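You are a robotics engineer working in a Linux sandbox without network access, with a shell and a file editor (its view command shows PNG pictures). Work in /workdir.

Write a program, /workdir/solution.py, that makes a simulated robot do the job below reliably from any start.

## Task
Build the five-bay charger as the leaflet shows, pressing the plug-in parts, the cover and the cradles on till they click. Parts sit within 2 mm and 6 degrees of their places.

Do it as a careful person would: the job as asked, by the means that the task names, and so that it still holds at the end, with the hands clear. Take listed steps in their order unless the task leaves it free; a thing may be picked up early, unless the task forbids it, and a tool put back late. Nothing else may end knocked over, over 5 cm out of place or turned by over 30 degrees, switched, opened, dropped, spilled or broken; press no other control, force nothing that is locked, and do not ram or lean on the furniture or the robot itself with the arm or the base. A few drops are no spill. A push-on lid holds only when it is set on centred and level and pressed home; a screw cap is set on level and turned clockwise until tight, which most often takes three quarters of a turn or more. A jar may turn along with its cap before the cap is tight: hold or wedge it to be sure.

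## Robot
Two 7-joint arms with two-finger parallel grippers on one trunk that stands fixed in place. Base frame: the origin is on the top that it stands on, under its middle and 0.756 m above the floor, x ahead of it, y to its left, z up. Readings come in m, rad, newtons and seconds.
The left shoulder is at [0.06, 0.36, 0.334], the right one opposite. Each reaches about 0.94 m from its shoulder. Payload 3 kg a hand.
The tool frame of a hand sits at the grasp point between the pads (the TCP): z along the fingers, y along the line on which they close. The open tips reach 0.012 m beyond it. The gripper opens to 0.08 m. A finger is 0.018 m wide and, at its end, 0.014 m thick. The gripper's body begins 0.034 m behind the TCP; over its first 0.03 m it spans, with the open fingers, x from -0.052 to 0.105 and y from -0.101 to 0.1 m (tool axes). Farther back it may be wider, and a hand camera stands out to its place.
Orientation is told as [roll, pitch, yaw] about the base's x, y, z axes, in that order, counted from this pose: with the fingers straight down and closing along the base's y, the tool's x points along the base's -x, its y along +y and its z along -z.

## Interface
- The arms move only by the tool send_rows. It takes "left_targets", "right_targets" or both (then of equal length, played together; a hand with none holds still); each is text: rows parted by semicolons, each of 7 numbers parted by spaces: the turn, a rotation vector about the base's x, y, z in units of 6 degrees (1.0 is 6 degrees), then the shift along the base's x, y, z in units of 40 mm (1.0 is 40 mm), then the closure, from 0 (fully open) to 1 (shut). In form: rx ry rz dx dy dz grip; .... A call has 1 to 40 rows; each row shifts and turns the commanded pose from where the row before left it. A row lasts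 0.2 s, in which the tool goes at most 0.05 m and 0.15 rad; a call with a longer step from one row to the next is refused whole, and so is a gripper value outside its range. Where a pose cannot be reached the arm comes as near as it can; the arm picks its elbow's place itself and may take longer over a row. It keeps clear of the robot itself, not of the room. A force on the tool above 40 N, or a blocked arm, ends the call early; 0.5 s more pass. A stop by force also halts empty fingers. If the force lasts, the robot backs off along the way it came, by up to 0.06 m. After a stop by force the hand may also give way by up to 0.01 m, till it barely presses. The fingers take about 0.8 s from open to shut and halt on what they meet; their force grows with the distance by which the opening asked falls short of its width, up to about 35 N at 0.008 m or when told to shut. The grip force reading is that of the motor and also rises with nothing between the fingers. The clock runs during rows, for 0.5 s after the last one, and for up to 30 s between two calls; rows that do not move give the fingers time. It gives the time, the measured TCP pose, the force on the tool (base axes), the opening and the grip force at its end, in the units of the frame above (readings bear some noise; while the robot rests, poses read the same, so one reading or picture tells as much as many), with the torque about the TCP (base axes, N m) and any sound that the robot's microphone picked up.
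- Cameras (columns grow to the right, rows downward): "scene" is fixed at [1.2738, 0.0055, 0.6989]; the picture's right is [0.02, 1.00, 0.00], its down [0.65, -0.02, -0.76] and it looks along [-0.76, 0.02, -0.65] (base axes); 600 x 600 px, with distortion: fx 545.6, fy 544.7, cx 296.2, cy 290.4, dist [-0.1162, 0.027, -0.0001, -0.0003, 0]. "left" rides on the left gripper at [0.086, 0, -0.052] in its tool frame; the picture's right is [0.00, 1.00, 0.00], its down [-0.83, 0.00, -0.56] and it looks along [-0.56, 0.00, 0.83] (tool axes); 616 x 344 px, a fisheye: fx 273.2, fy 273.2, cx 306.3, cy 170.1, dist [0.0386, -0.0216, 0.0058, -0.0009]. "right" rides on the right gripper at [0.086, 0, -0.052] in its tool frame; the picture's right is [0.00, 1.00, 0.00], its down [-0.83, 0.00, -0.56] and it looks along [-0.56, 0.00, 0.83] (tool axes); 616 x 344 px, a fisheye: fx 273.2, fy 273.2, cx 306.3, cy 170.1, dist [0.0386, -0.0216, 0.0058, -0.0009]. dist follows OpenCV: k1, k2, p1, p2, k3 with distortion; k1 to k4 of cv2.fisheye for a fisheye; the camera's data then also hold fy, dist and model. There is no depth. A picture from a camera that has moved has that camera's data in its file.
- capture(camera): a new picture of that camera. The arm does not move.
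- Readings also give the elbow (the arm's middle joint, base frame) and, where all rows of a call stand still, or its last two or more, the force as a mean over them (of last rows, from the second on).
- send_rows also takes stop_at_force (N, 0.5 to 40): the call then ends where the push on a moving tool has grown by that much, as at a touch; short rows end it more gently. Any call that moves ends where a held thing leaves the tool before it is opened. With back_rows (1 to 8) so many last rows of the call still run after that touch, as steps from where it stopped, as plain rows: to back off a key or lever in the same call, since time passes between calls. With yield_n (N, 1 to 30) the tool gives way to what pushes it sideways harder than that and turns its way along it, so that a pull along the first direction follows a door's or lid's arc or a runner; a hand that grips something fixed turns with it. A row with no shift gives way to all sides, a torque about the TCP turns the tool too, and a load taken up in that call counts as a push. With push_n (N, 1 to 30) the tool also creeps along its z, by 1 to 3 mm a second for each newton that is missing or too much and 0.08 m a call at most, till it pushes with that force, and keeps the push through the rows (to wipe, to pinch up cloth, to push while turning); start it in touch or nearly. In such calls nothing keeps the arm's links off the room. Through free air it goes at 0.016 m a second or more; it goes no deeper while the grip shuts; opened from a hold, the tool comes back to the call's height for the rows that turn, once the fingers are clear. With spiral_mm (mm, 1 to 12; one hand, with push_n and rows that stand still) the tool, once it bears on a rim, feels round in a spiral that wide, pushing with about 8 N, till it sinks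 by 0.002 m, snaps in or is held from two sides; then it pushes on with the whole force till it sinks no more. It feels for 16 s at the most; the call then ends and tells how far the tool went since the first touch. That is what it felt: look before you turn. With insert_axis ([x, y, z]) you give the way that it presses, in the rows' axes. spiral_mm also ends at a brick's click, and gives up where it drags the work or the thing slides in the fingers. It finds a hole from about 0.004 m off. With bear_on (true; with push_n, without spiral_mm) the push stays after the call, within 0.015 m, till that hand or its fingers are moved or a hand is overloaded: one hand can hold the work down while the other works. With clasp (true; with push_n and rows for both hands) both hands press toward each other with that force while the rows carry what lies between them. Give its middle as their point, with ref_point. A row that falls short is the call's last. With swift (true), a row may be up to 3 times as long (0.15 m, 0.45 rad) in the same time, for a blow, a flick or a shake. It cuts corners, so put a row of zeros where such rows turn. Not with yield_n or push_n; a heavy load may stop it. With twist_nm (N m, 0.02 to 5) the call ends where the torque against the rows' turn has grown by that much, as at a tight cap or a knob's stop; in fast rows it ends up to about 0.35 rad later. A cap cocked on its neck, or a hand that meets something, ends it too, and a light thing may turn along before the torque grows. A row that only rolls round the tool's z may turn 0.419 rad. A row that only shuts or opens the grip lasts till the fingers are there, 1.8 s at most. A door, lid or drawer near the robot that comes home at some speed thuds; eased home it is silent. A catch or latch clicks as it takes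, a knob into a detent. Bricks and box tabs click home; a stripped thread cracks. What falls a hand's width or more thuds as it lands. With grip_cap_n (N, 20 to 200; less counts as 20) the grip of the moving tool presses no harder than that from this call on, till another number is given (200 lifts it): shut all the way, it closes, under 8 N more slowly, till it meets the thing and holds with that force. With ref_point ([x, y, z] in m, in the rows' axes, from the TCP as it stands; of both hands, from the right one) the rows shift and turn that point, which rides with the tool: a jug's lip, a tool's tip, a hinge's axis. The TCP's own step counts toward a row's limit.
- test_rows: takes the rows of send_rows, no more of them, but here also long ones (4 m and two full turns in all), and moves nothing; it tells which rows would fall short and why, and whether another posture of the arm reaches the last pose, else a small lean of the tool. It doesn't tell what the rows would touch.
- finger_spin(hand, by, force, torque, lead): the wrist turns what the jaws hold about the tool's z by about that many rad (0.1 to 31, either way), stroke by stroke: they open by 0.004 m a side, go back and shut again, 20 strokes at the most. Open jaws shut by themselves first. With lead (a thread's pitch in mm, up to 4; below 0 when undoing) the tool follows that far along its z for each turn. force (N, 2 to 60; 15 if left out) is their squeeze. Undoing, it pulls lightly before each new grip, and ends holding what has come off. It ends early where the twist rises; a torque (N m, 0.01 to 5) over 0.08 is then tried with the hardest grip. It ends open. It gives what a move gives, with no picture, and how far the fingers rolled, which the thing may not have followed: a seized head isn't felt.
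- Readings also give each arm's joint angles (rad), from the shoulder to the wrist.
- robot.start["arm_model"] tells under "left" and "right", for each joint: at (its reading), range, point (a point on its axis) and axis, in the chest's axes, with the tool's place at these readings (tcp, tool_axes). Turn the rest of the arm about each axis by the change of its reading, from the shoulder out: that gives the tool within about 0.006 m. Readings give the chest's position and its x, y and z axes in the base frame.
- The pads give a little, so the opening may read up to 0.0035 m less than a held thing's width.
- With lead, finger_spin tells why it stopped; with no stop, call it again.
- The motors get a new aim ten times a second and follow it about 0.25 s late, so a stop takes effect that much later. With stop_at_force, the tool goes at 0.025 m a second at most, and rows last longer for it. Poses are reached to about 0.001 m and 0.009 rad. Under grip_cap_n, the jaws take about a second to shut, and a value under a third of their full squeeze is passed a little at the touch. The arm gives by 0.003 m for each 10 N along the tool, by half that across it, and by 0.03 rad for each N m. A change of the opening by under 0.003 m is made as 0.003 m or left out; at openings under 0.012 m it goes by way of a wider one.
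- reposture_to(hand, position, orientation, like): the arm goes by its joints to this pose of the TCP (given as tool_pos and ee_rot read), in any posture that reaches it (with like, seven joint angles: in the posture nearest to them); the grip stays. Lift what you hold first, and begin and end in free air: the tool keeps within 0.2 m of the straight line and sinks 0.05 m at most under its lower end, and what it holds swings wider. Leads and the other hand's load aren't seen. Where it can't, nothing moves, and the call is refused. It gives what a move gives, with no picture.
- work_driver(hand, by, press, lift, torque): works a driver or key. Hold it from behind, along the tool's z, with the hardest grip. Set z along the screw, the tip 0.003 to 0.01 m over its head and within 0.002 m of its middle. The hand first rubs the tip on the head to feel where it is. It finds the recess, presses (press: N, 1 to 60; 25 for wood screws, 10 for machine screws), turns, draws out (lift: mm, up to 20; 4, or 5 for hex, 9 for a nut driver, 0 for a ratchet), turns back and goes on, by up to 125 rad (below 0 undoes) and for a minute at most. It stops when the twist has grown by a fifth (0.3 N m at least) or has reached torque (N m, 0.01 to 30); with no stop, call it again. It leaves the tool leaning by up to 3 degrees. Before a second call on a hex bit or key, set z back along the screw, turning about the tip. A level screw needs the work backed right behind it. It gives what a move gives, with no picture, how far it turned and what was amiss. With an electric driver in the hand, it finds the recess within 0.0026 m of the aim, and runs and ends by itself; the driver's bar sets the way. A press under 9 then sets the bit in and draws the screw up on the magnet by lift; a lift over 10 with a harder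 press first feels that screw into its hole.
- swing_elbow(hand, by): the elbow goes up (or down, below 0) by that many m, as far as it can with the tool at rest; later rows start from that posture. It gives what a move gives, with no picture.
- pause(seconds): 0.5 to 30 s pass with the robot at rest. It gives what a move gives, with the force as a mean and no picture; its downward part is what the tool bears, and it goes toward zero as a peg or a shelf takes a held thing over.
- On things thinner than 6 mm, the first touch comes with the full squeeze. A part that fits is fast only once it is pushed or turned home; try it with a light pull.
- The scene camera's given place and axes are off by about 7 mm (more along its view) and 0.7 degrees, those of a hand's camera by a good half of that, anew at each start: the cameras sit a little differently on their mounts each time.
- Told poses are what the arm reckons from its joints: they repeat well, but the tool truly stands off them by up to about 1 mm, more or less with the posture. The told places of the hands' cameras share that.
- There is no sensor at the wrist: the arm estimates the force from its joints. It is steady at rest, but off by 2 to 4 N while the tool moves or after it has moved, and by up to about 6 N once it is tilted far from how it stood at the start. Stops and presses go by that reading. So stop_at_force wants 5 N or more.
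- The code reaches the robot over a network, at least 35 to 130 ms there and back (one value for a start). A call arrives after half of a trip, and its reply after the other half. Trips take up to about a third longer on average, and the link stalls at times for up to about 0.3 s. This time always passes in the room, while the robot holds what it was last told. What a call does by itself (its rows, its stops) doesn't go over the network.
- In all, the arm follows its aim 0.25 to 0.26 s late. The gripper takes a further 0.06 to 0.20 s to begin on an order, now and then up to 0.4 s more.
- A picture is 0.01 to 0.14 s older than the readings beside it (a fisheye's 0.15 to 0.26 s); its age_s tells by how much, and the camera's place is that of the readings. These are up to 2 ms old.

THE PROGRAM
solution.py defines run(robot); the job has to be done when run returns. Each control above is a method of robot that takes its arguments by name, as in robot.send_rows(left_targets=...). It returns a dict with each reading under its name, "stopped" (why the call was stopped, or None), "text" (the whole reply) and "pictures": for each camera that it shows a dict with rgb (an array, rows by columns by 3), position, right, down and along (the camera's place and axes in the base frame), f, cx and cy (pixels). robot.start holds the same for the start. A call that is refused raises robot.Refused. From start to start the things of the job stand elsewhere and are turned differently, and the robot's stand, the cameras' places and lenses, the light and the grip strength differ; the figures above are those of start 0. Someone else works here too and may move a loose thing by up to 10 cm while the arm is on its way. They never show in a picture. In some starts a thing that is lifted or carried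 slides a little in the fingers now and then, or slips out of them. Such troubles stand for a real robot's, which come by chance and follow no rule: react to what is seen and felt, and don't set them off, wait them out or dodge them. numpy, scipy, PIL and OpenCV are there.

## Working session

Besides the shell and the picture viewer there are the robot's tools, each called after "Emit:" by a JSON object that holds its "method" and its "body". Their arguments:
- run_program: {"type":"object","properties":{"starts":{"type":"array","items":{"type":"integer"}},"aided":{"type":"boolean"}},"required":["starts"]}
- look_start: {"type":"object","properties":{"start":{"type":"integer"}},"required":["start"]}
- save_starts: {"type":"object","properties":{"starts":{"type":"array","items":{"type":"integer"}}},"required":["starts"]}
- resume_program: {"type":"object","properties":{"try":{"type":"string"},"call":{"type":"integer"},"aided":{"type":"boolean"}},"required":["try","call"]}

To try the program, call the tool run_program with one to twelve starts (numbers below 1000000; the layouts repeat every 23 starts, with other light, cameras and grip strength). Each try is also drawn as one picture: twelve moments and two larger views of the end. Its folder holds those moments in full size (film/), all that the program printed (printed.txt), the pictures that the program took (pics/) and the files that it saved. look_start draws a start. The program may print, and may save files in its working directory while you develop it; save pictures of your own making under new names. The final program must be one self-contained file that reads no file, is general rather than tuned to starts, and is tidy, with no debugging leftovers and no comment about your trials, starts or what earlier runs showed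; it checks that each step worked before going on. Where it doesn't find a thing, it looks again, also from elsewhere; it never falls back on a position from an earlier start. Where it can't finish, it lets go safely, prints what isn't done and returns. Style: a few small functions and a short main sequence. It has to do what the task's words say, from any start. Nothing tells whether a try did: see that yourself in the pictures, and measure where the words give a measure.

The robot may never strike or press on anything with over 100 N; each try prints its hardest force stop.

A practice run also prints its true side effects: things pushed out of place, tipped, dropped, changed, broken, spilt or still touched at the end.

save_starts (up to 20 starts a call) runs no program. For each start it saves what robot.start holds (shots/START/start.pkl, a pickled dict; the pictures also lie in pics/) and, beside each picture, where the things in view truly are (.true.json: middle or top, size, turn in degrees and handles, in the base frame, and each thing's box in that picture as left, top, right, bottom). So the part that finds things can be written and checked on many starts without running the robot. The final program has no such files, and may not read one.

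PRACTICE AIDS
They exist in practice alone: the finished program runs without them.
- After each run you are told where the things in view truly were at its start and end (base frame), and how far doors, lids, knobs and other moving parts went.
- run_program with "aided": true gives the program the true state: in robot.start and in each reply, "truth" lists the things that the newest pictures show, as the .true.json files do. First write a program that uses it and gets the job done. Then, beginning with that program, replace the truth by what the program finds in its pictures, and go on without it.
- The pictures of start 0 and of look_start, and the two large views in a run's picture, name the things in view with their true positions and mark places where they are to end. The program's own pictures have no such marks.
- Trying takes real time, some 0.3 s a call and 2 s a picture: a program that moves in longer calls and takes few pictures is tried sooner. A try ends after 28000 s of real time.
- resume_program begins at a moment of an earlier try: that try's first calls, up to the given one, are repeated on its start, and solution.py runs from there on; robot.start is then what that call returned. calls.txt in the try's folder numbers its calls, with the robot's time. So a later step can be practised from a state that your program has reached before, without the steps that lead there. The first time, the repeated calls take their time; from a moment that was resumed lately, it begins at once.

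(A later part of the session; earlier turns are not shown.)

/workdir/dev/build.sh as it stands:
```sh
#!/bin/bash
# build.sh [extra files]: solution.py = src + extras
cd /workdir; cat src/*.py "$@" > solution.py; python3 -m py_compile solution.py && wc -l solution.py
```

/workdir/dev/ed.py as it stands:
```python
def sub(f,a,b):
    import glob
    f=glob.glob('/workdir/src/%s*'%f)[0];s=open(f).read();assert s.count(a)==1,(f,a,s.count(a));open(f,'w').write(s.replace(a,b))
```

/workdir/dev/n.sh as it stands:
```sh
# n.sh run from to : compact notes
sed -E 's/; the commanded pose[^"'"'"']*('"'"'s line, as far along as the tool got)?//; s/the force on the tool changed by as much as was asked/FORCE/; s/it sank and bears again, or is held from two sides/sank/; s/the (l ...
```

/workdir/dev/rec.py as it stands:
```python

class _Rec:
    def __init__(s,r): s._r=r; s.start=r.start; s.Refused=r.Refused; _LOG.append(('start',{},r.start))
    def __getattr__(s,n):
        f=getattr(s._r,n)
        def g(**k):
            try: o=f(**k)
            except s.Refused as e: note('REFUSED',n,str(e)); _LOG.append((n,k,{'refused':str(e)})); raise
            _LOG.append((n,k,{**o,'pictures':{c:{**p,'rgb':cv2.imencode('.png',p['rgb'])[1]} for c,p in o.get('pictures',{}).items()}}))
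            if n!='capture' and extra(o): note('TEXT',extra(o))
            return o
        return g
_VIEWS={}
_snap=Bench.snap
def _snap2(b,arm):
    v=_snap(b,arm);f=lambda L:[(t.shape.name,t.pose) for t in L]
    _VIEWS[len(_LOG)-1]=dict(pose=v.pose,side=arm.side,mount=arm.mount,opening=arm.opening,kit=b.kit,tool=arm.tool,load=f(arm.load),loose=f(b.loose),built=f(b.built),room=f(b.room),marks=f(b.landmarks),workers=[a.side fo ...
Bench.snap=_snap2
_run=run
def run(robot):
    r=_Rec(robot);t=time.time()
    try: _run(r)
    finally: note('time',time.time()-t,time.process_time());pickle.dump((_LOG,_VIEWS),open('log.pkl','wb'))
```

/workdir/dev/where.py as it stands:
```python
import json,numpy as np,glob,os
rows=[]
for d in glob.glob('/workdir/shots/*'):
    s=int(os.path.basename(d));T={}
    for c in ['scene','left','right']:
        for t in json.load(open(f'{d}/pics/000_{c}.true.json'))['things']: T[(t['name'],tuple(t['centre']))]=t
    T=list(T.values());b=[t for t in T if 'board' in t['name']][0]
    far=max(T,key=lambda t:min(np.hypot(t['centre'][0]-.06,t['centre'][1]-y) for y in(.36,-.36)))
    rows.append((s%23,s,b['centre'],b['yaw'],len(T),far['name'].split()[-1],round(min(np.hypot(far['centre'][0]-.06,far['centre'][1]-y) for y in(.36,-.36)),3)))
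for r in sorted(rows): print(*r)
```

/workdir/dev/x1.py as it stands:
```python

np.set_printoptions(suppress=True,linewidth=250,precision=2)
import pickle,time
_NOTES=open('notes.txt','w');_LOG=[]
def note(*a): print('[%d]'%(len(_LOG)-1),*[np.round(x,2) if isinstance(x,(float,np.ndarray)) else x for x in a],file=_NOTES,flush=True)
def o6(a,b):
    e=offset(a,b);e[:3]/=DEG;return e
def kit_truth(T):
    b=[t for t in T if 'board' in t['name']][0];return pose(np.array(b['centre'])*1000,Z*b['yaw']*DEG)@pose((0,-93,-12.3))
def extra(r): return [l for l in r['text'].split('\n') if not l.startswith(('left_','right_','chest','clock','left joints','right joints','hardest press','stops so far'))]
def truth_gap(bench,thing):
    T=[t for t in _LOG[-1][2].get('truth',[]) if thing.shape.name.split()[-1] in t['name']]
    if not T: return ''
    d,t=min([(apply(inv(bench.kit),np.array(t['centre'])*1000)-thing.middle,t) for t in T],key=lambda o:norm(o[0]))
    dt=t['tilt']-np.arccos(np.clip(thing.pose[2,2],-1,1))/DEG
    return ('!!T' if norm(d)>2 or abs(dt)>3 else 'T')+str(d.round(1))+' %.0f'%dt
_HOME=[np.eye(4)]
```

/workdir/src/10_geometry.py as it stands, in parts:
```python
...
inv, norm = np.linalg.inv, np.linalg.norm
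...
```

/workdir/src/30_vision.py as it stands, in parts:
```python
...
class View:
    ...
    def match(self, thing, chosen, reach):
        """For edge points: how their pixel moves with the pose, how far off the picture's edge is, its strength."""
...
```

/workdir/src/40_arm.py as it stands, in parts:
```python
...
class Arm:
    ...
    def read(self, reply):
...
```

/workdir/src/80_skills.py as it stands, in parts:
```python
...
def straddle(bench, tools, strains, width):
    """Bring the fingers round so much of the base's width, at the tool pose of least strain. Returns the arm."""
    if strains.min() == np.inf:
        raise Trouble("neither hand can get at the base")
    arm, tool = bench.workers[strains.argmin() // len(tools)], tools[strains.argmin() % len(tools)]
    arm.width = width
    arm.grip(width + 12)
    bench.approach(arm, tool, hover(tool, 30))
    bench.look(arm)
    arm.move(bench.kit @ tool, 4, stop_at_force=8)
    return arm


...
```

Emit:
{"method": "save_starts", "body": {"starts": [1000,1001,1002,1003,1005,1007,1008,1009,1010,1011,1013,1014,1015,1016,1017,1018,1019,1020,1021,1022]}}

```text
shots/1000: start.pkl, pics/000_scene.true.json, pics/000_right.true.json, pics/000_left.true.json
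shots/1001: start.pkl, pics/000_scene.true.json, pics/000_right.true.json, pics/000_left.true.json
shots/1002: start.pkl, pics/000_scene.true.json, pics/000_right.true.json, pics/000_left.true.json
shots/1003: start.pkl, pics/000_scene.true.json, pics/000_right.true.json, pics/000_left.true.json
shots/1005: start.pkl, pics/000_scene.true.json, pics/000_right.true.json, pics/000_left.true.json
shots/1007: start.pkl, pics/000_scene.true.json, pics/000_right.true.json, pics/000_left.true.json
shots/1008: start.pkl, pics/000_scene.true.json, pics/000_right.true.json, pics/000_left.true.json
shots/1009: start.pkl, pics/000_scene.true.json, pics/000_right.true.json, pics/000_left.true.json
shots/1010: start.pkl, pics/000_scene.true.json, pics/000_right.true.json, pics/000_left.true.json
shots/1011: start.pkl, pics/000_scene.true.json, pics/000_right.true.json, pics/000_left.true.json
shots/1013: start.pkl, pics/000_scene.true.json, pics/000_right.true.json, pics/000_left.true.json
shots/1014: start.pkl, pics/000_scene.true.json, pics/000_right.true.json, pics/000_left.true.json
shots/1015: start.pkl, pics/000_scene.true.json, pics/000_right.true.json, pics/000_left.true.json
shots/1016: start.pkl, pics/000_scene.true.json, pics/000_right.true.json, pics/000_left.true.json
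shots/1017: start.pkl, pics/000_scene.true.json, pics/000_right.true.json, pics/000_left.true.json
shots/1018: start.pkl, pics/000_scene.true.json, pics/000_right.true.json, pics/000_left.true.json
shots/1019: start.pkl, pics/000_scene.true.json, pics/000_right.true.json, pics/000_left.true.json
shots/1020: start.pkl, pics/000_scene.true.json, pics/000_right.true.json, pics/000_left.true.json
shots/1021: start.pkl, pics/000_scene.true.json, pics/000_right.true.json, pics/000_left.true.json
shots/1022: start.pkl, pics/000_scene.true.json, pics/000_right.true.json, pics/000_left.true.json
```

Emit:
{"method": "save_starts", "body": {"starts": [500,501,502,503,504,505,507,508,509,510,511,512,513,514,516,517,518,519,520,522]}}

```text
shots/500: start.pkl, pics/000_scene.true.json, pics/000_right.true.json, pics/000_left.true.json
shots/501: start.pkl, pics/000_scene.true.json, pics/000_right.true.json, pics/000_left.true.json
shots/502: start.pkl, pics/000_scene.true.json, pics/000_right.true.json, pics/000_left.true.json
shots/503: start.pkl, pics/000_scene.true.json, pics/000_right.true.json, pics/000_left.true.json
shots/504: start.pkl, pics/000_scene.true.json, pics/000_right.true.json, pics/000_left.true.json
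shots/505: start.pkl, pics/000_scene.true.json, pics/000_right.true.json, pics/000_left.true.json
shots/507: start.pkl, pics/000_scene.true.json, pics/000_right.true.json, pics/000_left.true.json
shots/508: start.pkl, pics/000_scene.true.json, pics/000_right.true.json, pics/000_left.true.json
shots/509: start.pkl, pics/000_scene.true.json, pics/000_right.true.json, pics/000_left.true.json
shots/510: start.pkl, pics/000_scene.true.json, pics/000_right.true.json, pics/000_left.true.json
shots/511: start.pkl, pics/000_scene.true.json, pics/000_right.true.json, pics/000_left.true.json
shots/512: start.pkl, pics/000_scene.true.json, pics/000_right.true.json, pics/000_left.true.json
shots/513: start.pkl, pics/000_scene.true.json, pics/000_right.true.json, pics/000_left.true.json
shots/514: start.pkl, pics/000_scene.true.json, pics/000_right.true.json, pics/000_left.true.json
shots/516: start.pkl, pics/000_scene.true.json, pics/000_right.true.json, pics/000_left.true.json
shots/517: start.pkl, pics/000_scene.true.json, pics/000_right.true.json, pics/000_left.true.json
shots/518: start.pkl, pics/000_scene.true.json, pics/000_right.true.json, pics/000_left.true.json
shots/519: start.pkl, pics/000_scene.true.json, pics/000_right.true.json, pics/000_left.true.json
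shots/520: start.pkl, pics/000_scene.true.json, pics/000_right.true.json, pics/000_left.true.json
shots/522: start.pkl, pics/000_scene.true.json, pics/000_right.true.json, pics/000_left.true.json
```

Emit:
{"method": "save_starts", "body": {"starts": [900001,900002,900003,900004,900005,900006,900007,900008,900009,900010,900011,900012,900014,900015,900016,900017,900018,900019,900020,900021]}}

```text
shots/900001: start.pkl, pics/000_scene.true.json, pics/000_right.true.json, pics/000_left.true.json
shots/900002: start.pkl, pics/000_scene.true.json, pics/000_right.true.json, pics/000_left.true.json
shots/900003: start.pkl, pics/000_scene.true.json, pics/000_right.true.json, pics/000_left.true.json
shots/900004: start.pkl, pics/000_scene.true.json, pics/000_right.true.json, pics/000_left.true.json
shots/900005: start.pkl, pics/000_scene.true.json, pics/000_right.true.json, pics/000_left.true.json
shots/900006: start.pkl, pics/000_scene.true.json, pics/000_right.true.json, pics/000_left.true.json
shots/900007: start.pkl, pics/000_scene.true.json, pics/000_right.true.json, pics/000_left.true.json
shots/900008: start.pkl, pics/000_scene.true.json, pics/000_right.true.json, pics/000_left.true.json
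shots/900009: start.pkl, pics/000_scene.true.json, pics/000_right.true.json, pics/000_left.true.json
shots/900010: start.pkl, pics/000_scene.true.json, pics/000_right.true.json, pics/000_left.true.json
shots/900011: start.pkl, pics/000_scene.true.json, pics/000_right.true.json, pics/000_left.true.json
shots/900012: start.pkl, pics/000_scene.true.json, pics/000_right.true.json, pics/000_left.true.json
shots/900014: start.pkl, pics/000_scene.true.json, pics/000_right.true.json, pics/000_left.true.json
shots/900015: start.pkl, pics/000_scene.true.json, pics/000_right.true.json, pics/000_left.true.json
shots/900016: start.pkl, pics/000_scene.true.json, pics/000_right.true.json, pics/000_left.true.json
shots/900017: start.pkl, pics/000_scene.true.json, pics/000_right.true.json, pics/000_left.true.json
shots/900018: start.pkl, pics/000_scene.true.json, pics/000_right.true.json, pics/000_left.true.json
shots/900019: start.pkl, pics/000_scene.true.json, pics/000_right.true.json, pics/000_left.true.json
shots/900020: start.pkl, pics/000_scene.true.json, pics/000_right.true.json, pics/000_left.true.json
shots/900021: start.pkl, pics/000_scene.true.json, pics/000_right.true.json, pics/000_left.true.json
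```

```bash
cd /workdir && python3 - <<'E'
exec(open('/workdir/dev/ed.py').read())
sub('80','if strains.min() == np.inf:','if not np.isfinite(strains).any():')
E
python3 dev/where.py | python3 -c "
import sys,collections,re
D=collections.defaultdict(list)
for l in sys.stdin:
    v=re.findall(r'-?[0-9.]+',l);D[(int(v[0]),round(float(v[2])*50)/50,round(float(v[3])*50)/50,v[5],round(float(v[-1]),2))].append(int(v[1]))
for k,v in sorted(D.items()):print(k,len(v),v[:3])
"; df -h /workdir | tail -1
```

```text
(0, 0.54, 0.14, '37.0', 0.83) 5 [0, 23, 2323]
(1, 0.58, 0.18, '33.0', 0.83) 6 [1, 24, 116]
(2, 0.52, 0.16, '51.0', 0.77) 6 [2, 25, 117]
(3, 0.48, -0.04, '15.0', 0.77) 1 [3]
(3, 0.52, 0.28, '60.0', 0.76) 8 [26, 509, 1015]
(4, 0.56, 0.22, '52.0', 0.79) 6 [4, 27, 119]
(5, 0.56, 0.16, '38.0', 0.83) 6 [5, 28, 120]
(6, 0.54, 0.12, '41.0', 0.77) 4 [6, 121, 1018]
(6, 0.54, 0.2, '41.0', 0.77) 2 [29, 512]
(7, 0.6, 0.16, '36.0', 0.87) 6 [7, 30, 122]
(8, 0.56, 0.24, '55.0', 0.77) 6 [8, 31, 100]
(9, 0.58, 0.2, '36.0', 0.84) 7 [9, 32, 101]
(10, 0.52, 0.24, '40.0', 0.76) 5 [10, 33, 102]
(11, 0.56, 0.22, '49.0', 0.77) 6 [11, 34, 103]
(12, 0.56, 0.18, '45.0', 0.85) 6 [12, 35, 104]
(13, 0.5, 0.12, '31.0', 0.83) 6 [13, 36, 105]
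(14, 0.52, 0.14, '34.0', 0.84) 2 [106, 520]
(14, 0.56, 0.18, '34.0', 0.88) 4 [14, 37, 1003]
(15, 0.56, 0.18, '32.0', 0.87) 7 [15, 38, 107]
(16, 0.52, 0.2, '48.0', 0.73) 6 [16, 39, 108]
(17, 0.5, -0.04, '14.0', 0.86) 2 [17, 2386]
(17, 0.64, -0.04, '14.0', 1.02) 8 [500, 2317, 2340]
(18, 0.52, 0.12, '45.0', 0.75) 2 [501, 1007]
(18, 0.6, 0.2, '45.0', 0.82) 3 [18, 110, 900008]
(19, 0.54, 0.22, '53.0', 0.78) 5 [19, 111, 502]
(20, 0.56, 0.2, '46.0', 0.83) 5 [20, 112, 503]
(21, 0.56, 0.2, '49.0', 0.83) 1 [21]
(21, 0.56, 0.2, '50.0', 0.83) 4 [113, 504, 1010]
(22, 0.52, 0.2, '45.0', 0.79) 5 [22, 114, 505]
/dev/vda        252G   13G   70G  15% /
```

```bash
cd /workdir; bash dev/build.sh dev/x1.py dev/rec.py
```

```text
1622 solution.py
```

Emit:
{"method": "run_program", "body": {"starts": [106,501,121,116,117,119,120,122]}}

```text
start 106: the program ran to its end; ended at 1408 s after 881 calls; force stops 1, the hardest at 40 N; side effects: none; picture: runs/042_start106/film.png
truly, at the start (base frame, m): power inlet middle [0.538, -0.05, 0.002], turned -124.0 degrees; ballast bar middle [0.322, 0.095, 0.005], turned -151.0 degrees; ballast bar middle [0.685, 0.304, 0.005], turned 38.0 degrees; charger circuit board middle [0.512, 0.149, 0.012], turned 34.0 degrees; contact block middle [0.773, 0.242, 0.006], turned 76.0 degrees; contact block middle [0.75, 0.198, 0.006], turned -180.0 degrees; contact block middle [0.668, 0.372, 0.006], turned 89.0 degrees; contact block middle [0.838, 0.129, -0.003], turned 22.0 degrees; contact block middle [0.749, 0.09, -0.002], turned -145.0 degrees; controller module middle [0.886, 0.208, 0.007], turned -84.0 degrees; charger cover middle [0.465, 0.218, 0.013], turned 34.0 degrees; charger cradle middle [0.401, -0.021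, 0.014], turned 154.0 degrees; charger cradle middle [0.248, -0.049, 0.014], turned -101.0 degrees; charger cradle middle [0.341, -0.181, 0.012], turned -111.0 degrees; charger cradle middle [0.213, 0.036, 0.014], turned 37.0 degrees; charger cradle middle [0.4, -0.116, 0.014], turned 165.0 degrees
truly, at the end (base frame, m): power inlet middle [0.666, 0.139, 0.012], turned 34.0 degrees; contact block middle [0.562, 0.077, 0.028], turned 34.0 degrees; contact block middle [0.486, 0.025, 0.028], turned -146.0 degrees; contact block middle [0.524, 0.051, 0.028], turned -145.0 degrees; contact block middle [0.639, 0.129, 0.028], turned 34.0 degrees; contact block middle [0.6, 0.103, 0.028], turned -146.0 degrees; charger cover middle [0.565, 0.072, 0.025], turned 34.0 degrees; charger cradle middle [0.642, 0.123, 0.045], turned 34.0 degrees; charger cradle middle [0.565, 0.072, 0.045], turned 34.0 degrees; charger cradle middle [0.489, 0.02, 0.045], turned 34.0 degrees; charger cradle middle [0.527, 0.046, 0.045], turned 34.0 degrees; charger cradle middle [0.604, 0.097, 0.045], turned 34.0 degrees
Setback: the contact block slipped out of the fingers.
Setback: the fingers missed the contact block.
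The charger is built.

start 501: the program ran to its end; ended at 1215 s after 837 calls; force stops 0; side effects: none; picture: runs/042_start501/film.png
truly, at the start (base frame, m): power inlet middle [0.396, -0.203, 0.006], turned -124.0 degrees; ballast bar middle [0.342, 0.051, 0.004], turned -77.0 degrees; ballast bar middle [0.639, 0.326, 0.004], turned 61.0 degrees; charger circuit board middle [0.519, 0.123, 0.011], turned 45.0 degrees; contact block middle [0.785, 0.156, 0.005], turned -82.0 degrees; contact block middle [0.746, 0.168, 0.005], turned -112.0 degrees; contact block middle [0.805, 0.311, 0.005], turned 7.0 degrees; contact block middle [0.751, 0.232, 0.005], turned -131.0 degrees; contact block middle [0.698, 0.191, 0.005], turned 61.0 degrees; controller module middle [0.642, 0.401, 0.006], turned 58.0 degrees; charger cover middle [0.46, 0.183, 0.013], turned 45.0 degrees; charger cradle middle [0.473, -0.086, 0.014], turned 45.0 degrees; charger cradle middle [0.44, -0.027, 0.014], turned 42.0 degrees; charger cradle middle [0.469, -0.187, 0.009], turned -33.0 degrees; charger cradle middle [0.612, -0.044, 0.008], turned -43.0 degrees; charger cradle middle [0.29, -0.068, 0.014], turned 19.0 degrees
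truly, at the end (base frame, m): power inlet middle [0.67, 0.142, 0.011], turned 46.0 degrees; contact block middle [0.581, 0.061, 0.028], turned 45.0 degrees; contact block middle [0.516, -0.004, 0.028], turned 45.0 degrees; contact block middle [0.548, 0.028, 0.028], turned 46.0 degrees; charger cover middle [0.585, 0.057, 0.025], turned 45.0 degrees; charger cradle middle [0.585, 0.057, 0.045], turned 46.0 degrees; charger cradle middle [0.52, -0.008, 0.045], turned 45.0 degrees; charger cradle middle [0.617, 0.089, 0.045], turned 45.0 degrees; charger cradle middle [0.65, 0.122, 0.045], turned 45.0 degrees; charger cradle middle [0.552, 0.025, 0.045], turned 45.0 degrees
Setback: the power inlet is not home.
The charger is built.

start 121: the program ran to its end; ended at 1484 s after 914 calls; force stops 0; side effects: none; picture: runs/042_start121/film.png
truly, at the start (base frame, m): power inlet middle [0.268, 0.021, 0.009], turned -10.0 degrees; ballast bar middle [0.339, 0.064, 0.006], turned -93.0 degrees; ballast bar middle [0.596, 0.311, 0.006], turned 85.0 degrees; charger circuit board middle [0.531, 0.126, 0.014], turned 41.0 degrees; contact block middle [0.779, 0.076, -0.002], turned 9.0 degrees; contact block middle [0.807, 0.18, 0.007], turned 14.0 degrees; contact block middle [0.826, 0.317, 0.007], turned 31.0 degrees; contact block middle [0.784, 0.239, 0.007], turned 21.0 degrees; contact block middle [0.784, 0.131, 0.007], turned 24.0 degrees; controller module middle [0.819, 0.352, -0.001], turned -56.0 degrees; charger cover middle [0.476, 0.19, 0.015], turned 41.0 degrees; charger cradle middle [0.563, -0.065, 0.016], turned -83.0 degrees; charger cradle middle [0.32, -0.037, 0.016], turned -26.0 degrees; charger cradle middle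 [0.41, -0.212, 0.013], turned -11.0 degrees; charger cradle middle [0.234, -0.052, 0.016], turned 63.0 degrees; charger cradle middle [0.398, 0.002, 0.016], turned -35.0 degrees
truly, at the end (base frame, m): power inlet middle [0.682, 0.135, 0.014], turned 41.0 degrees; contact block middle [0.622, 0.09, 0.03], turned -139.0 degrees; contact block middle [0.587, 0.06, 0.03], turned 42.0 degrees; contact block middle [0.518, 0.0, 0.03], turned 41.0 degrees; contact block middle [0.552, 0.03, 0.03], turned 41.0 degrees; contact block middle [0.657, 0.12, 0.03], turned -139.0 degrees; charger cover middle [0.591, 0.056, 0.027], turned 41.0 degrees; charger cradle middle [0.661, 0.116, 0.047], turned 41.0 degrees; charger cradle middle [0.591, 0.056, 0.047], turned 41.0 degrees; charger cradle middle [0.626, 0.086, 0.047], turned 41.0 degrees; charger cradle middle [0.556, 0.026, 0.047], turned 41.0 degrees; charger cradle middle [0.521, -0.004, 0.047], turned 41.0 degrees
Setback: the controller module is not home.
The charger is built.

start 116: the program ran to its end; ended at 1418 s after 944 calls; force stops 0; side effects: none; picture: runs/042_start116/film.png
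truly, at the start (base frame, m): power inlet middle [0.489, 0.076, 0.016], turned 60.0 degrees; ballast bar middle [0.366, 0.093, 0.013], turned 146.0 degrees; ballast bar middle [0.715, 0.38, 0.013], turned 107.0 degrees; charger circuit board middle [0.587, 0.172, 0.021], turned 33.0 degrees; contact block middle [0.838, 0.12, 0.005], turned 80.0 degrees; contact block middle [0.867, 0.163, 0.014], turned 57.0 degrees; contact block middle [0.822, 0.384, 0.014], turned -46.0 degrees; contact block middle [0.711, 0.266, 0.014], turned 85.0 degrees; contact block middle [0.844, 0.253, 0.014], turned -112.0 degrees; controller module middle [0.865, 0.338, 0.015], turned 51.0 degrees; charger cover middle [0.532, 0.235, 0.022], turned 33.0 degrees; charger cradle middle [0.556, -0.043, 0.023], turned -68.0 degrees; charger cradle middle [0.443, -0.061, 0.023], turned 33.0 degrees; charger cradle middle [0.384, -0.172, 0.018], turned 100.0 degrees; charger cradle middle [0.457, 0.041, 0.023], turned 33.0 degrees; charger cradle middle [0.278, 0.036, 0.023], turned 1.0 degrees
truly, at the end (base frame, m): power inlet middle [0.739, 0.16, 0.021], turned 33.0 degrees; contact block middle [0.711, 0.149, 0.037], turned 33.0 degrees; contact block middle [0.673, 0.124, 0.037], turned -147.0 degrees; contact block middle [0.596, 0.073, 0.037], turned 33.0 degrees; contact block middle [0.557, 0.048, 0.037], turned -146.0 degrees; contact block middle [0.634, 0.099, 0.037], turned 33.0 degrees; charger cover middle [0.638, 0.094, 0.034], turned 33.0 degrees; charger cradle middle [0.715, 0.144, 0.054], turned 34.0 degrees; charger cradle middle [0.638, 0.094, 0.054], turned 34.0 degrees; charger cradle middle [0.6, 0.068, 0.054], turned 33.0 degrees; charger cradle middle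 [0.561, 0.043, 0.054], turned 33.0 degrees; charger cradle middle [0.676, 0.119, 0.054], turned 33.0 degrees
Setback: the ballast bar slipped out of the fingers.
Setback: the contact block slipped out of the fingers.
The charger is built.

start 117: the program ran to its end; ended at 1208 s after 811 calls; force stops 0; side effects: none; picture: runs/042_start117/film.png
truly, at the start (base frame, m): power inlet middle [0.319, -0.054, 0.009], turned -104.0 degrees; ballast bar middle [0.304, 0.062, 0.007], turned 149.0 degrees; ballast bar middle [0.614, 0.405, 0.007], turned 112.0 degrees; charger circuit board middle [0.511, 0.169, 0.014], turned 51.0 degrees; contact block middle [0.818, 0.252, -0.001], turned 78.0 degrees; contact block middle [0.734, 0.218, 0.008], turned -156.0 degrees; contact block middle [0.754, 0.373, 0.009], turned -98.0 degrees; contact block middle [0.796, 0.158, -0.001], turned -106.0 degrees; contact block middle [0.77, 0.255, 0.008], turned 41.0 degrees; controller module middle [0.734, 0.421, 0.009], turned -72.0 degrees; charger cover middle [0.421, 0.207, 0.015], turned -125.0 degrees; charger cradle middle [0.546, -0.036, 0.016], turned -38.0 degrees; charger cradle middle [0.446, -0.097, 0.016], turned 51.0 degrees; charger cradle middle [0.46, -0.181, 0.013], turned 69.0 degrees; charger cradle middle [0.269, 0.003, 0.016], turned -42.0 degrees; charger cradle middle [0.401, -0.018, 0.016], turned -138.0 degrees
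truly, at the end (base frame, m): power inlet middle [0.659, 0.205, 0.014], turned 52.0 degrees; contact block middle [0.578, 0.114, 0.03], turned 51.0 degrees; contact block middle [0.549, 0.078, 0.03], turned 51.0 degrees; contact block middle [0.607, 0.15, 0.03], turned -129.0 degrees; contact block middle [0.635, 0.186, 0.03], turned -128.0 degrees; charger cover middle [0.583, 0.111, 0.027], turned 51.0 degrees; charger cradle middle [0.64, 0.182, 0.047], turned 51.0 degrees; charger cradle middle [0.554, 0.075, 0.047], turned 51.0 degrees; charger cradle middle [0.612, 0.147, 0.047], turned 51.0 degrees; charger cradle middle [0.583, 0.111, 0.047], turned 52.0 degrees; charger cradle middle [0.526, 0.039, 0.047], turned 51.0 degrees
Setback: the cradle does not go into its seat.
The charger is built.

start 119: the program ran to its end; ended at 1053 s after 722 calls; force stops 0; side effects: none; picture: runs/042_start119/film.png
truly, at the start (base frame, m): power inlet middle [0.305, 0.038, 0.013], turned -147.0 degrees; ballast bar middle [0.355, 0.086, 0.011], turned -161.0 degrees; ballast bar middle [0.682, 0.407, 0.011], turned -73.0 degrees; charger circuit board middle [0.56, 0.217, 0.018], turned 52.0 degrees; contact block middle [0.844, 0.238, 0.003], turned -14.0 degrees; contact block middle [0.821, 0.267, 0.008], turned -150.0 degrees; contact block middle [0.776, 0.508, 0.004], turned -51.0 degrees; contact block middle [0.661, 0.362, 0.012], turned 35.0 degrees; contact block middle [0.721, 0.35, 0.012], turned 48.0 degrees; controller module middle [0.841, 0.362, 0.013], turned 175.0 degrees; charger cover middle [0.494, 0.268, 0.02], turned 52.0 degrees; charger cradle middle [0.671, 0.102, 0.02], turned 133.0 degrees; charger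 cradle middle [0.554, -0.028, 0.02], turned 132.0 degrees; charger cradle middle [0.413, -0.062, 0.02], turned -108.0 degrees; charger cradle middle [0.479, 0.072, 0.02], turned 124.0 degrees; charger cradle middle [0.469, -0.136, 0.02], turned -50.0 degrees
truly, at the end (base frame, m): power inlet middle [0.707, 0.255, 0.018], turned 52.0 degrees; contact block middle [0.628, 0.162, 0.035], turned 52.0 degrees; contact block middle [0.599, 0.126, 0.035], turned 52.0 degrees; contact block middle [0.571, 0.09, 0.035], turned -128.0 degrees; charger cover middle [0.633, 0.159, 0.032], turned 52.0 degrees; charger cradle middle [0.69, 0.232, 0.052], turned 52.0 degrees; charger cradle middle [0.633, 0.159, 0.052], turned 52.0 degrees; charger cradle middle [0.661, 0.195, 0.052], turned 52.0 degrees; charger cradle middle [0.576, 0.087, 0.052], turned 52.0 degrees; charger cradle middle [0.605, 0.123, 0.052], turned 52.0 degrees
The charger is built.

start 120: the program ran to its end; ended at 1452 s after 904 calls; force stops 0; side effects: none; picture: runs/042_start120/film.png
truly, at the start (base frame, m): power inlet middle [0.336, -0.004, 0.008], turned -88.0 degrees; ballast bar middle [0.3, 0.102, 0.006], turned -23.0 degrees; ballast bar middle [0.678, 0.367, 0.006], turned -139.0 degrees; charger circuit board middle [0.55, 0.161, 0.013], turned 38.0 degrees; contact block middle [0.809, 0.244, 0.007], turned 70.0 degrees; contact block middle [0.839, 0.21, 0.007], turned 106.0 degrees; contact block middle [0.608, 0.153, 0.007], turned -141.0 degrees; contact block middle [0.773, 0.139, 0.007], turned -18.0 degrees; contact block middle [0.762, 0.31, 0.007], turned -131.0 degrees; controller module middle [0.89, 0.349, -0.001], turned 29.0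 degrees; charger cover middle [0.498, 0.227, 0.014], turned 38.0 degrees; charger cradle middle [0.568, -0.033, 0.015], turned -11.0 degrees; charger cradle middle [0.372, -0.124, 0.015], turned 111.0 degrees; charger cradle middle [0.411, -0.178, 0.01], turned -52.0 degrees; charger cradle middle [0.412, 0.004, 0.015], turned 38.0 degrees; charger cradle middle [0.24, -0.022, 0.014], turned 161.0 degrees
truly, at the end (base frame, m): power inlet middle [0.703, 0.161, 0.013], turned 39.0 degrees; contact block middle [0.604, 0.091, 0.029], turned 38.0 degrees; contact block middle [0.64, 0.119, 0.029], turned -142.0 degrees; contact block middle [0.531, 0.034, 0.029], turned -142.0 degrees; contact block middle [0.567, 0.062, 0.029], turned 38.0 degrees; charger cover middle [0.607, 0.087, 0.026], turned 38.0 degrees; charger cradle middle [0.535, 0.03, 0.046], turned 38.0 degrees; charger cradle middle [0.68, 0.143, 0.046], turned 38.0 degrees; charger cradle middle [0.643, 0.115, 0.046], turned 39.0 degrees; charger cradle middle [0.607, 0.087, 0.046], turned 38.0 degrees; charger cradle middle [0.571, 0.058, 0.046], turned 38.0 degrees
The charger is built.

start 122: the program ran to its end; ended at 1439 s after 939 calls; force stops 0; side effects: none; picture: runs/042_start122/film.png
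truly, at the start (base frame, m): power inlet middle [0.46, 0.02, 0.013], turned 19.0 degrees; ballast bar middle [0.407, 0.105, 0.011], turned 22.0 degrees; ballast bar middle [0.727, 0.329, 0.011], turned 74.0 degrees; charger circuit board middle [0.605, 0.159, 0.018], turned 36.0 degrees; contact block middle [0.911, 0.174, 0.012], turned 40.0 degrees; contact block middle [0.727, 0.238, 0.012], turned -76.0 degrees; contact block middle [0.905, 0.277, 0.012], turned 8.0 degrees; contact block middle [0.778, 0.169, 0.012], turned -153.0 degrees; contact block middle [0.849, 0.233, 0.012], turned -19.0 degrees; controller module middle [0.84, 0.327, 0.013], turned 128.0 degrees; charger cover middle [0.556, 0.227, 0.02], turned 36.0 degrees; charger cradle middle [0.541, -0.062, 0.021], turned -31.0 degrees; charger cradle middle [0.409, -0.181, 0.017], turned -156.0 degrees; charger cradle middle [0.408, -0.042, 0.021], turned 89.0 degrees; charger cradle middle [0.641, -0.044, 0.016], turned 112.0 degrees; charger cradle middle [0.316, 0.069, 0.021], turned 66.0 degrees
truly, at the end (base frame, m): power inlet middle [0.758, 0.153, 0.018], turned 36.0 degrees; contact block middle [0.619, 0.06, 0.035], turned 36.0 degrees; contact block middle [0.582, 0.033, 0.035], turned 36.0 degrees; contact block middle [0.656, 0.087, 0.035], turned 35.0 degrees; charger cover middle [0.66, 0.083, 0.032], turned 36.0 degrees; charger cradle middle [0.585, 0.029, 0.052], turned 35.0 degrees; charger cradle middle [0.622, 0.056, 0.052], turned 35.0 degrees; charger cradle middle [0.66, 0.083, 0.052], turned 36.0 degrees; charger cradle middle [0.734, 0.136, 0.052], turned 36.0 degrees; charger cradle middle [0.697, 0.11, 0.052], turned 36.0 degrees
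The charger is built.
```

```bash
cd /workdir; cat > dev/seat.py <<'E'
import sys,glob,re,numpy as np,collections
W=collections.defaultdict(list)
for run in sys.argv[1:]:
  for d in sorted(glob.glob(f'/workdir/runs/{run}*')):
    for l in open(d+'/notes.txt'):
        m=re.match(r'\[(\d+)\] SEATED ([a-z ]+) \[(.*)\] (.*)',l)
        if m:
            v=np.array(m[3].split(),float);W[m[2]].append((round(np.linalg.norm(v[3:]),1),round(np.linalg.norm(v[:3]),1),float(m[4]),d.split('start')[1],int(m[1])))
for k,v in W.items():
    f=lambda L:' '.join('%.1fmm/%.1fdeg/%.2f@%s:%d'%x for x in L)
    print(k,len(v),'|',f(sorted(v)[-3:]),'|',f(sorted(v,key=lambda x:x[1])[-2:]),'|',f(sorted(v,key=lambda x:x[2])[:1]))
E
python3 dev/seat.py 042 037; for s in 106 501 121 117; do echo == $s; bash dev/n.sh 042_start$s 0 9000 170 | grep -B5 -A1 "passed its\|TROUB" | grep -v inspect; done
```

```text
power inlet 11 | 0.5mm/2.0deg/0.69@116:103 0.6mm/2.3deg/0.67@106:105 3.7mm/2.0deg/0.54@501:107 | 0.4mm/2.3deg/0.63@119:110 0.2mm/2.3deg/0.68@122:101 | 3.7mm/2.0deg/0.54@501:107
ballast bar 20 | 0.7mm/0.3deg/0.81@122:139 0.7mm/0.4deg/0.81@106:175 0.8mm/0.5deg/0.77@501:206 | 0.6mm/0.7deg/0.81@2317:270 0.6mm/0.9deg/0.68@2363:312 | 0.5mm/0.4deg/0.66@2317:308
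circuit board 20 | 0.8mm/0.8deg/0.71@2317:851 0.8mm/0.9deg/0.74@2363:846 1.0mm/0.2deg/0.66@119:516 | 0.8mm/0.9deg/0.74@2363:846 0.7mm/1.0deg/0.65@117:545 | 0.7mm/1.0deg/0.65@117:545
controller module 10 | 0.8mm/1.6deg/0.55@122:242 0.8mm/3.2deg/0.56@106:244 1.0mm/1.6deg/0.44@501:269 | 0.7mm/2.4deg/0.53@117:248 0.8mm/3.2deg/0.56@106:244 | 1.0mm/1.6deg/0.44@501:269
contact block 50 | 0.5mm/1.6deg/0.65@120:680 0.6mm/0.5deg/0.63@117:497 0.6mm/0.8deg/0.63@119:510 | 0.5mm/1.6deg/0.65@120:680 0.2mm/1.7deg/0.62@120:424 | 0.3mm/1.5deg/0.58@2317:470
cover 10 | 0.7mm/0.6deg/0.59@106:696 0.8mm/0.8deg/0.49@501:659 1.2mm/2.5deg/0.57@117:583 | 0.8mm/0.8deg/0.49@501:659 1.2mm/2.5deg/0.57@117:583 | 0.8mm/0.8deg/0.49@501:659
cradle 50 | 1.4mm/0.6deg/0.78@2363:1205 1.5mm/1.0deg/0.77@116:902 1.5mm/1.2deg/0.75@120:865 | 1.5mm/1.2deg/0.75@120:865 1.0mm/2.3deg/0.70@2317:1212 | 0.6mm/0.7deg/0.61@106:846
== 106
[372] SEATED block [.11 .11 -.12 -.03 -.08 .35] .64
[378] plan 20.7 left 14.0 [0 0 -16.] twist 0 tilt [0, 0, 0] [193.85 120 6.] [0 1 .]
[384] last look [-.16 -.09 -.03 -.08 .2 -.03] .65 .75 118
[386] gripped 14.0 12.8 [.27 -.84 .42] [2.6 .2 2.4]
[387] TEXT ['stop 2: the force on the tool passed its limit at 40 N (the readings are from after the stop']
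[387] TROUBLE the block slipped out of the fingers
[402] plan 21.86 left 14.0 [0 0 -16.] twist 0 tilt [0, 0, 0] [196.92 114.67 6.] [0 1 .]
[408] last look [.28 .13 .18 .2 -.21 -.01] .59 .65 130
[410] gripped 14.0 .0 [-.51 -.13 1.3] [.6 .8 4.4]
[410] TROUBLE the fingers missed the block
== 501
[94] down [-.29 -.09 .19 1 -.42 14.57] [-.5 .2 .9] 
[95] TEXT ['went: [.0016, -.0027, -.015]', 'stop 12: sank']
[96] spiral [-.01 -.13 .19 2.6 -3.12 -.73] [-.6 .7 .3]
[98] push [-.01 -.13 .19 3.6 -3.42 -.53] [-.6 .6 .1]
[107] SEATED power inlet [.12 1.86 .67 .02 -3.64 -.33] .54
[107] TROUBLE the power inlet is not home
== 121
[248] push [1.45 -.64 -1.01 2.27 -2.87 -.74] [-.8 -1.4 30.2] False [-.18 .05 -1.]
[250] push [1.57 -.77 -.87 2.87 -3.37 -.74] [-3.6 2.9 31.6] False [-.2 .02 -1.]
[251] TEXT ['went: [-.0018, .0024, -.0002]', 'stop 12: sank']
[252] push [2.03 -.93 -.62 .97 -.67 -.94] [.1 -3.6 2.3] False [-.27 .08 -1.]
[254] push [2.03 -.93 -.62 1.17 -1.67 -1.74] [-.5 -.4 31.5] False [-.27 .01 -1.]
[256] TROUBLE the module is not home
== 117
[682] line [.1 -.12 -.18 .14 .06 -.92] .46
[683] TEXT ["stop 12: FORCE"]
[683] down [-.15 0 .18 .26 .07 5.32] [-2.5 1.9 1.5] 
[684] TEXT ['went: [-.0021, .0058, .0004]', 'stop 12: sank']
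[685] spiral [-.15 0 .18 -1.34 5.77 5.52] [-1.4 .4 .7]
[685] TROUBLE the cradle does not go into its seat
[693] load [-.01 0 .01 -.1 -.07 -.13] .46 37.1 
```

```bash
cd /workdir && cat dev/final.sh && bash dev/final.sh && wc solution.py && awk 'length>120' solution.py | wc -l && grep -n "note(\|open(\|pickle\|truth\|imwrite" solution.py | head; python3 -m pyflakes solution.py 2>&1 | head
```

```text
#!/bin/bash
cd /workdir; cat src/*.py | grep -v '^\s*note(' > solution.py; python3 -m py_compile solution.py && wc -l solution.py
1560 solution.py
 1560 10620 82771 solution.py
0
python3.13: No module named pyflakes
```

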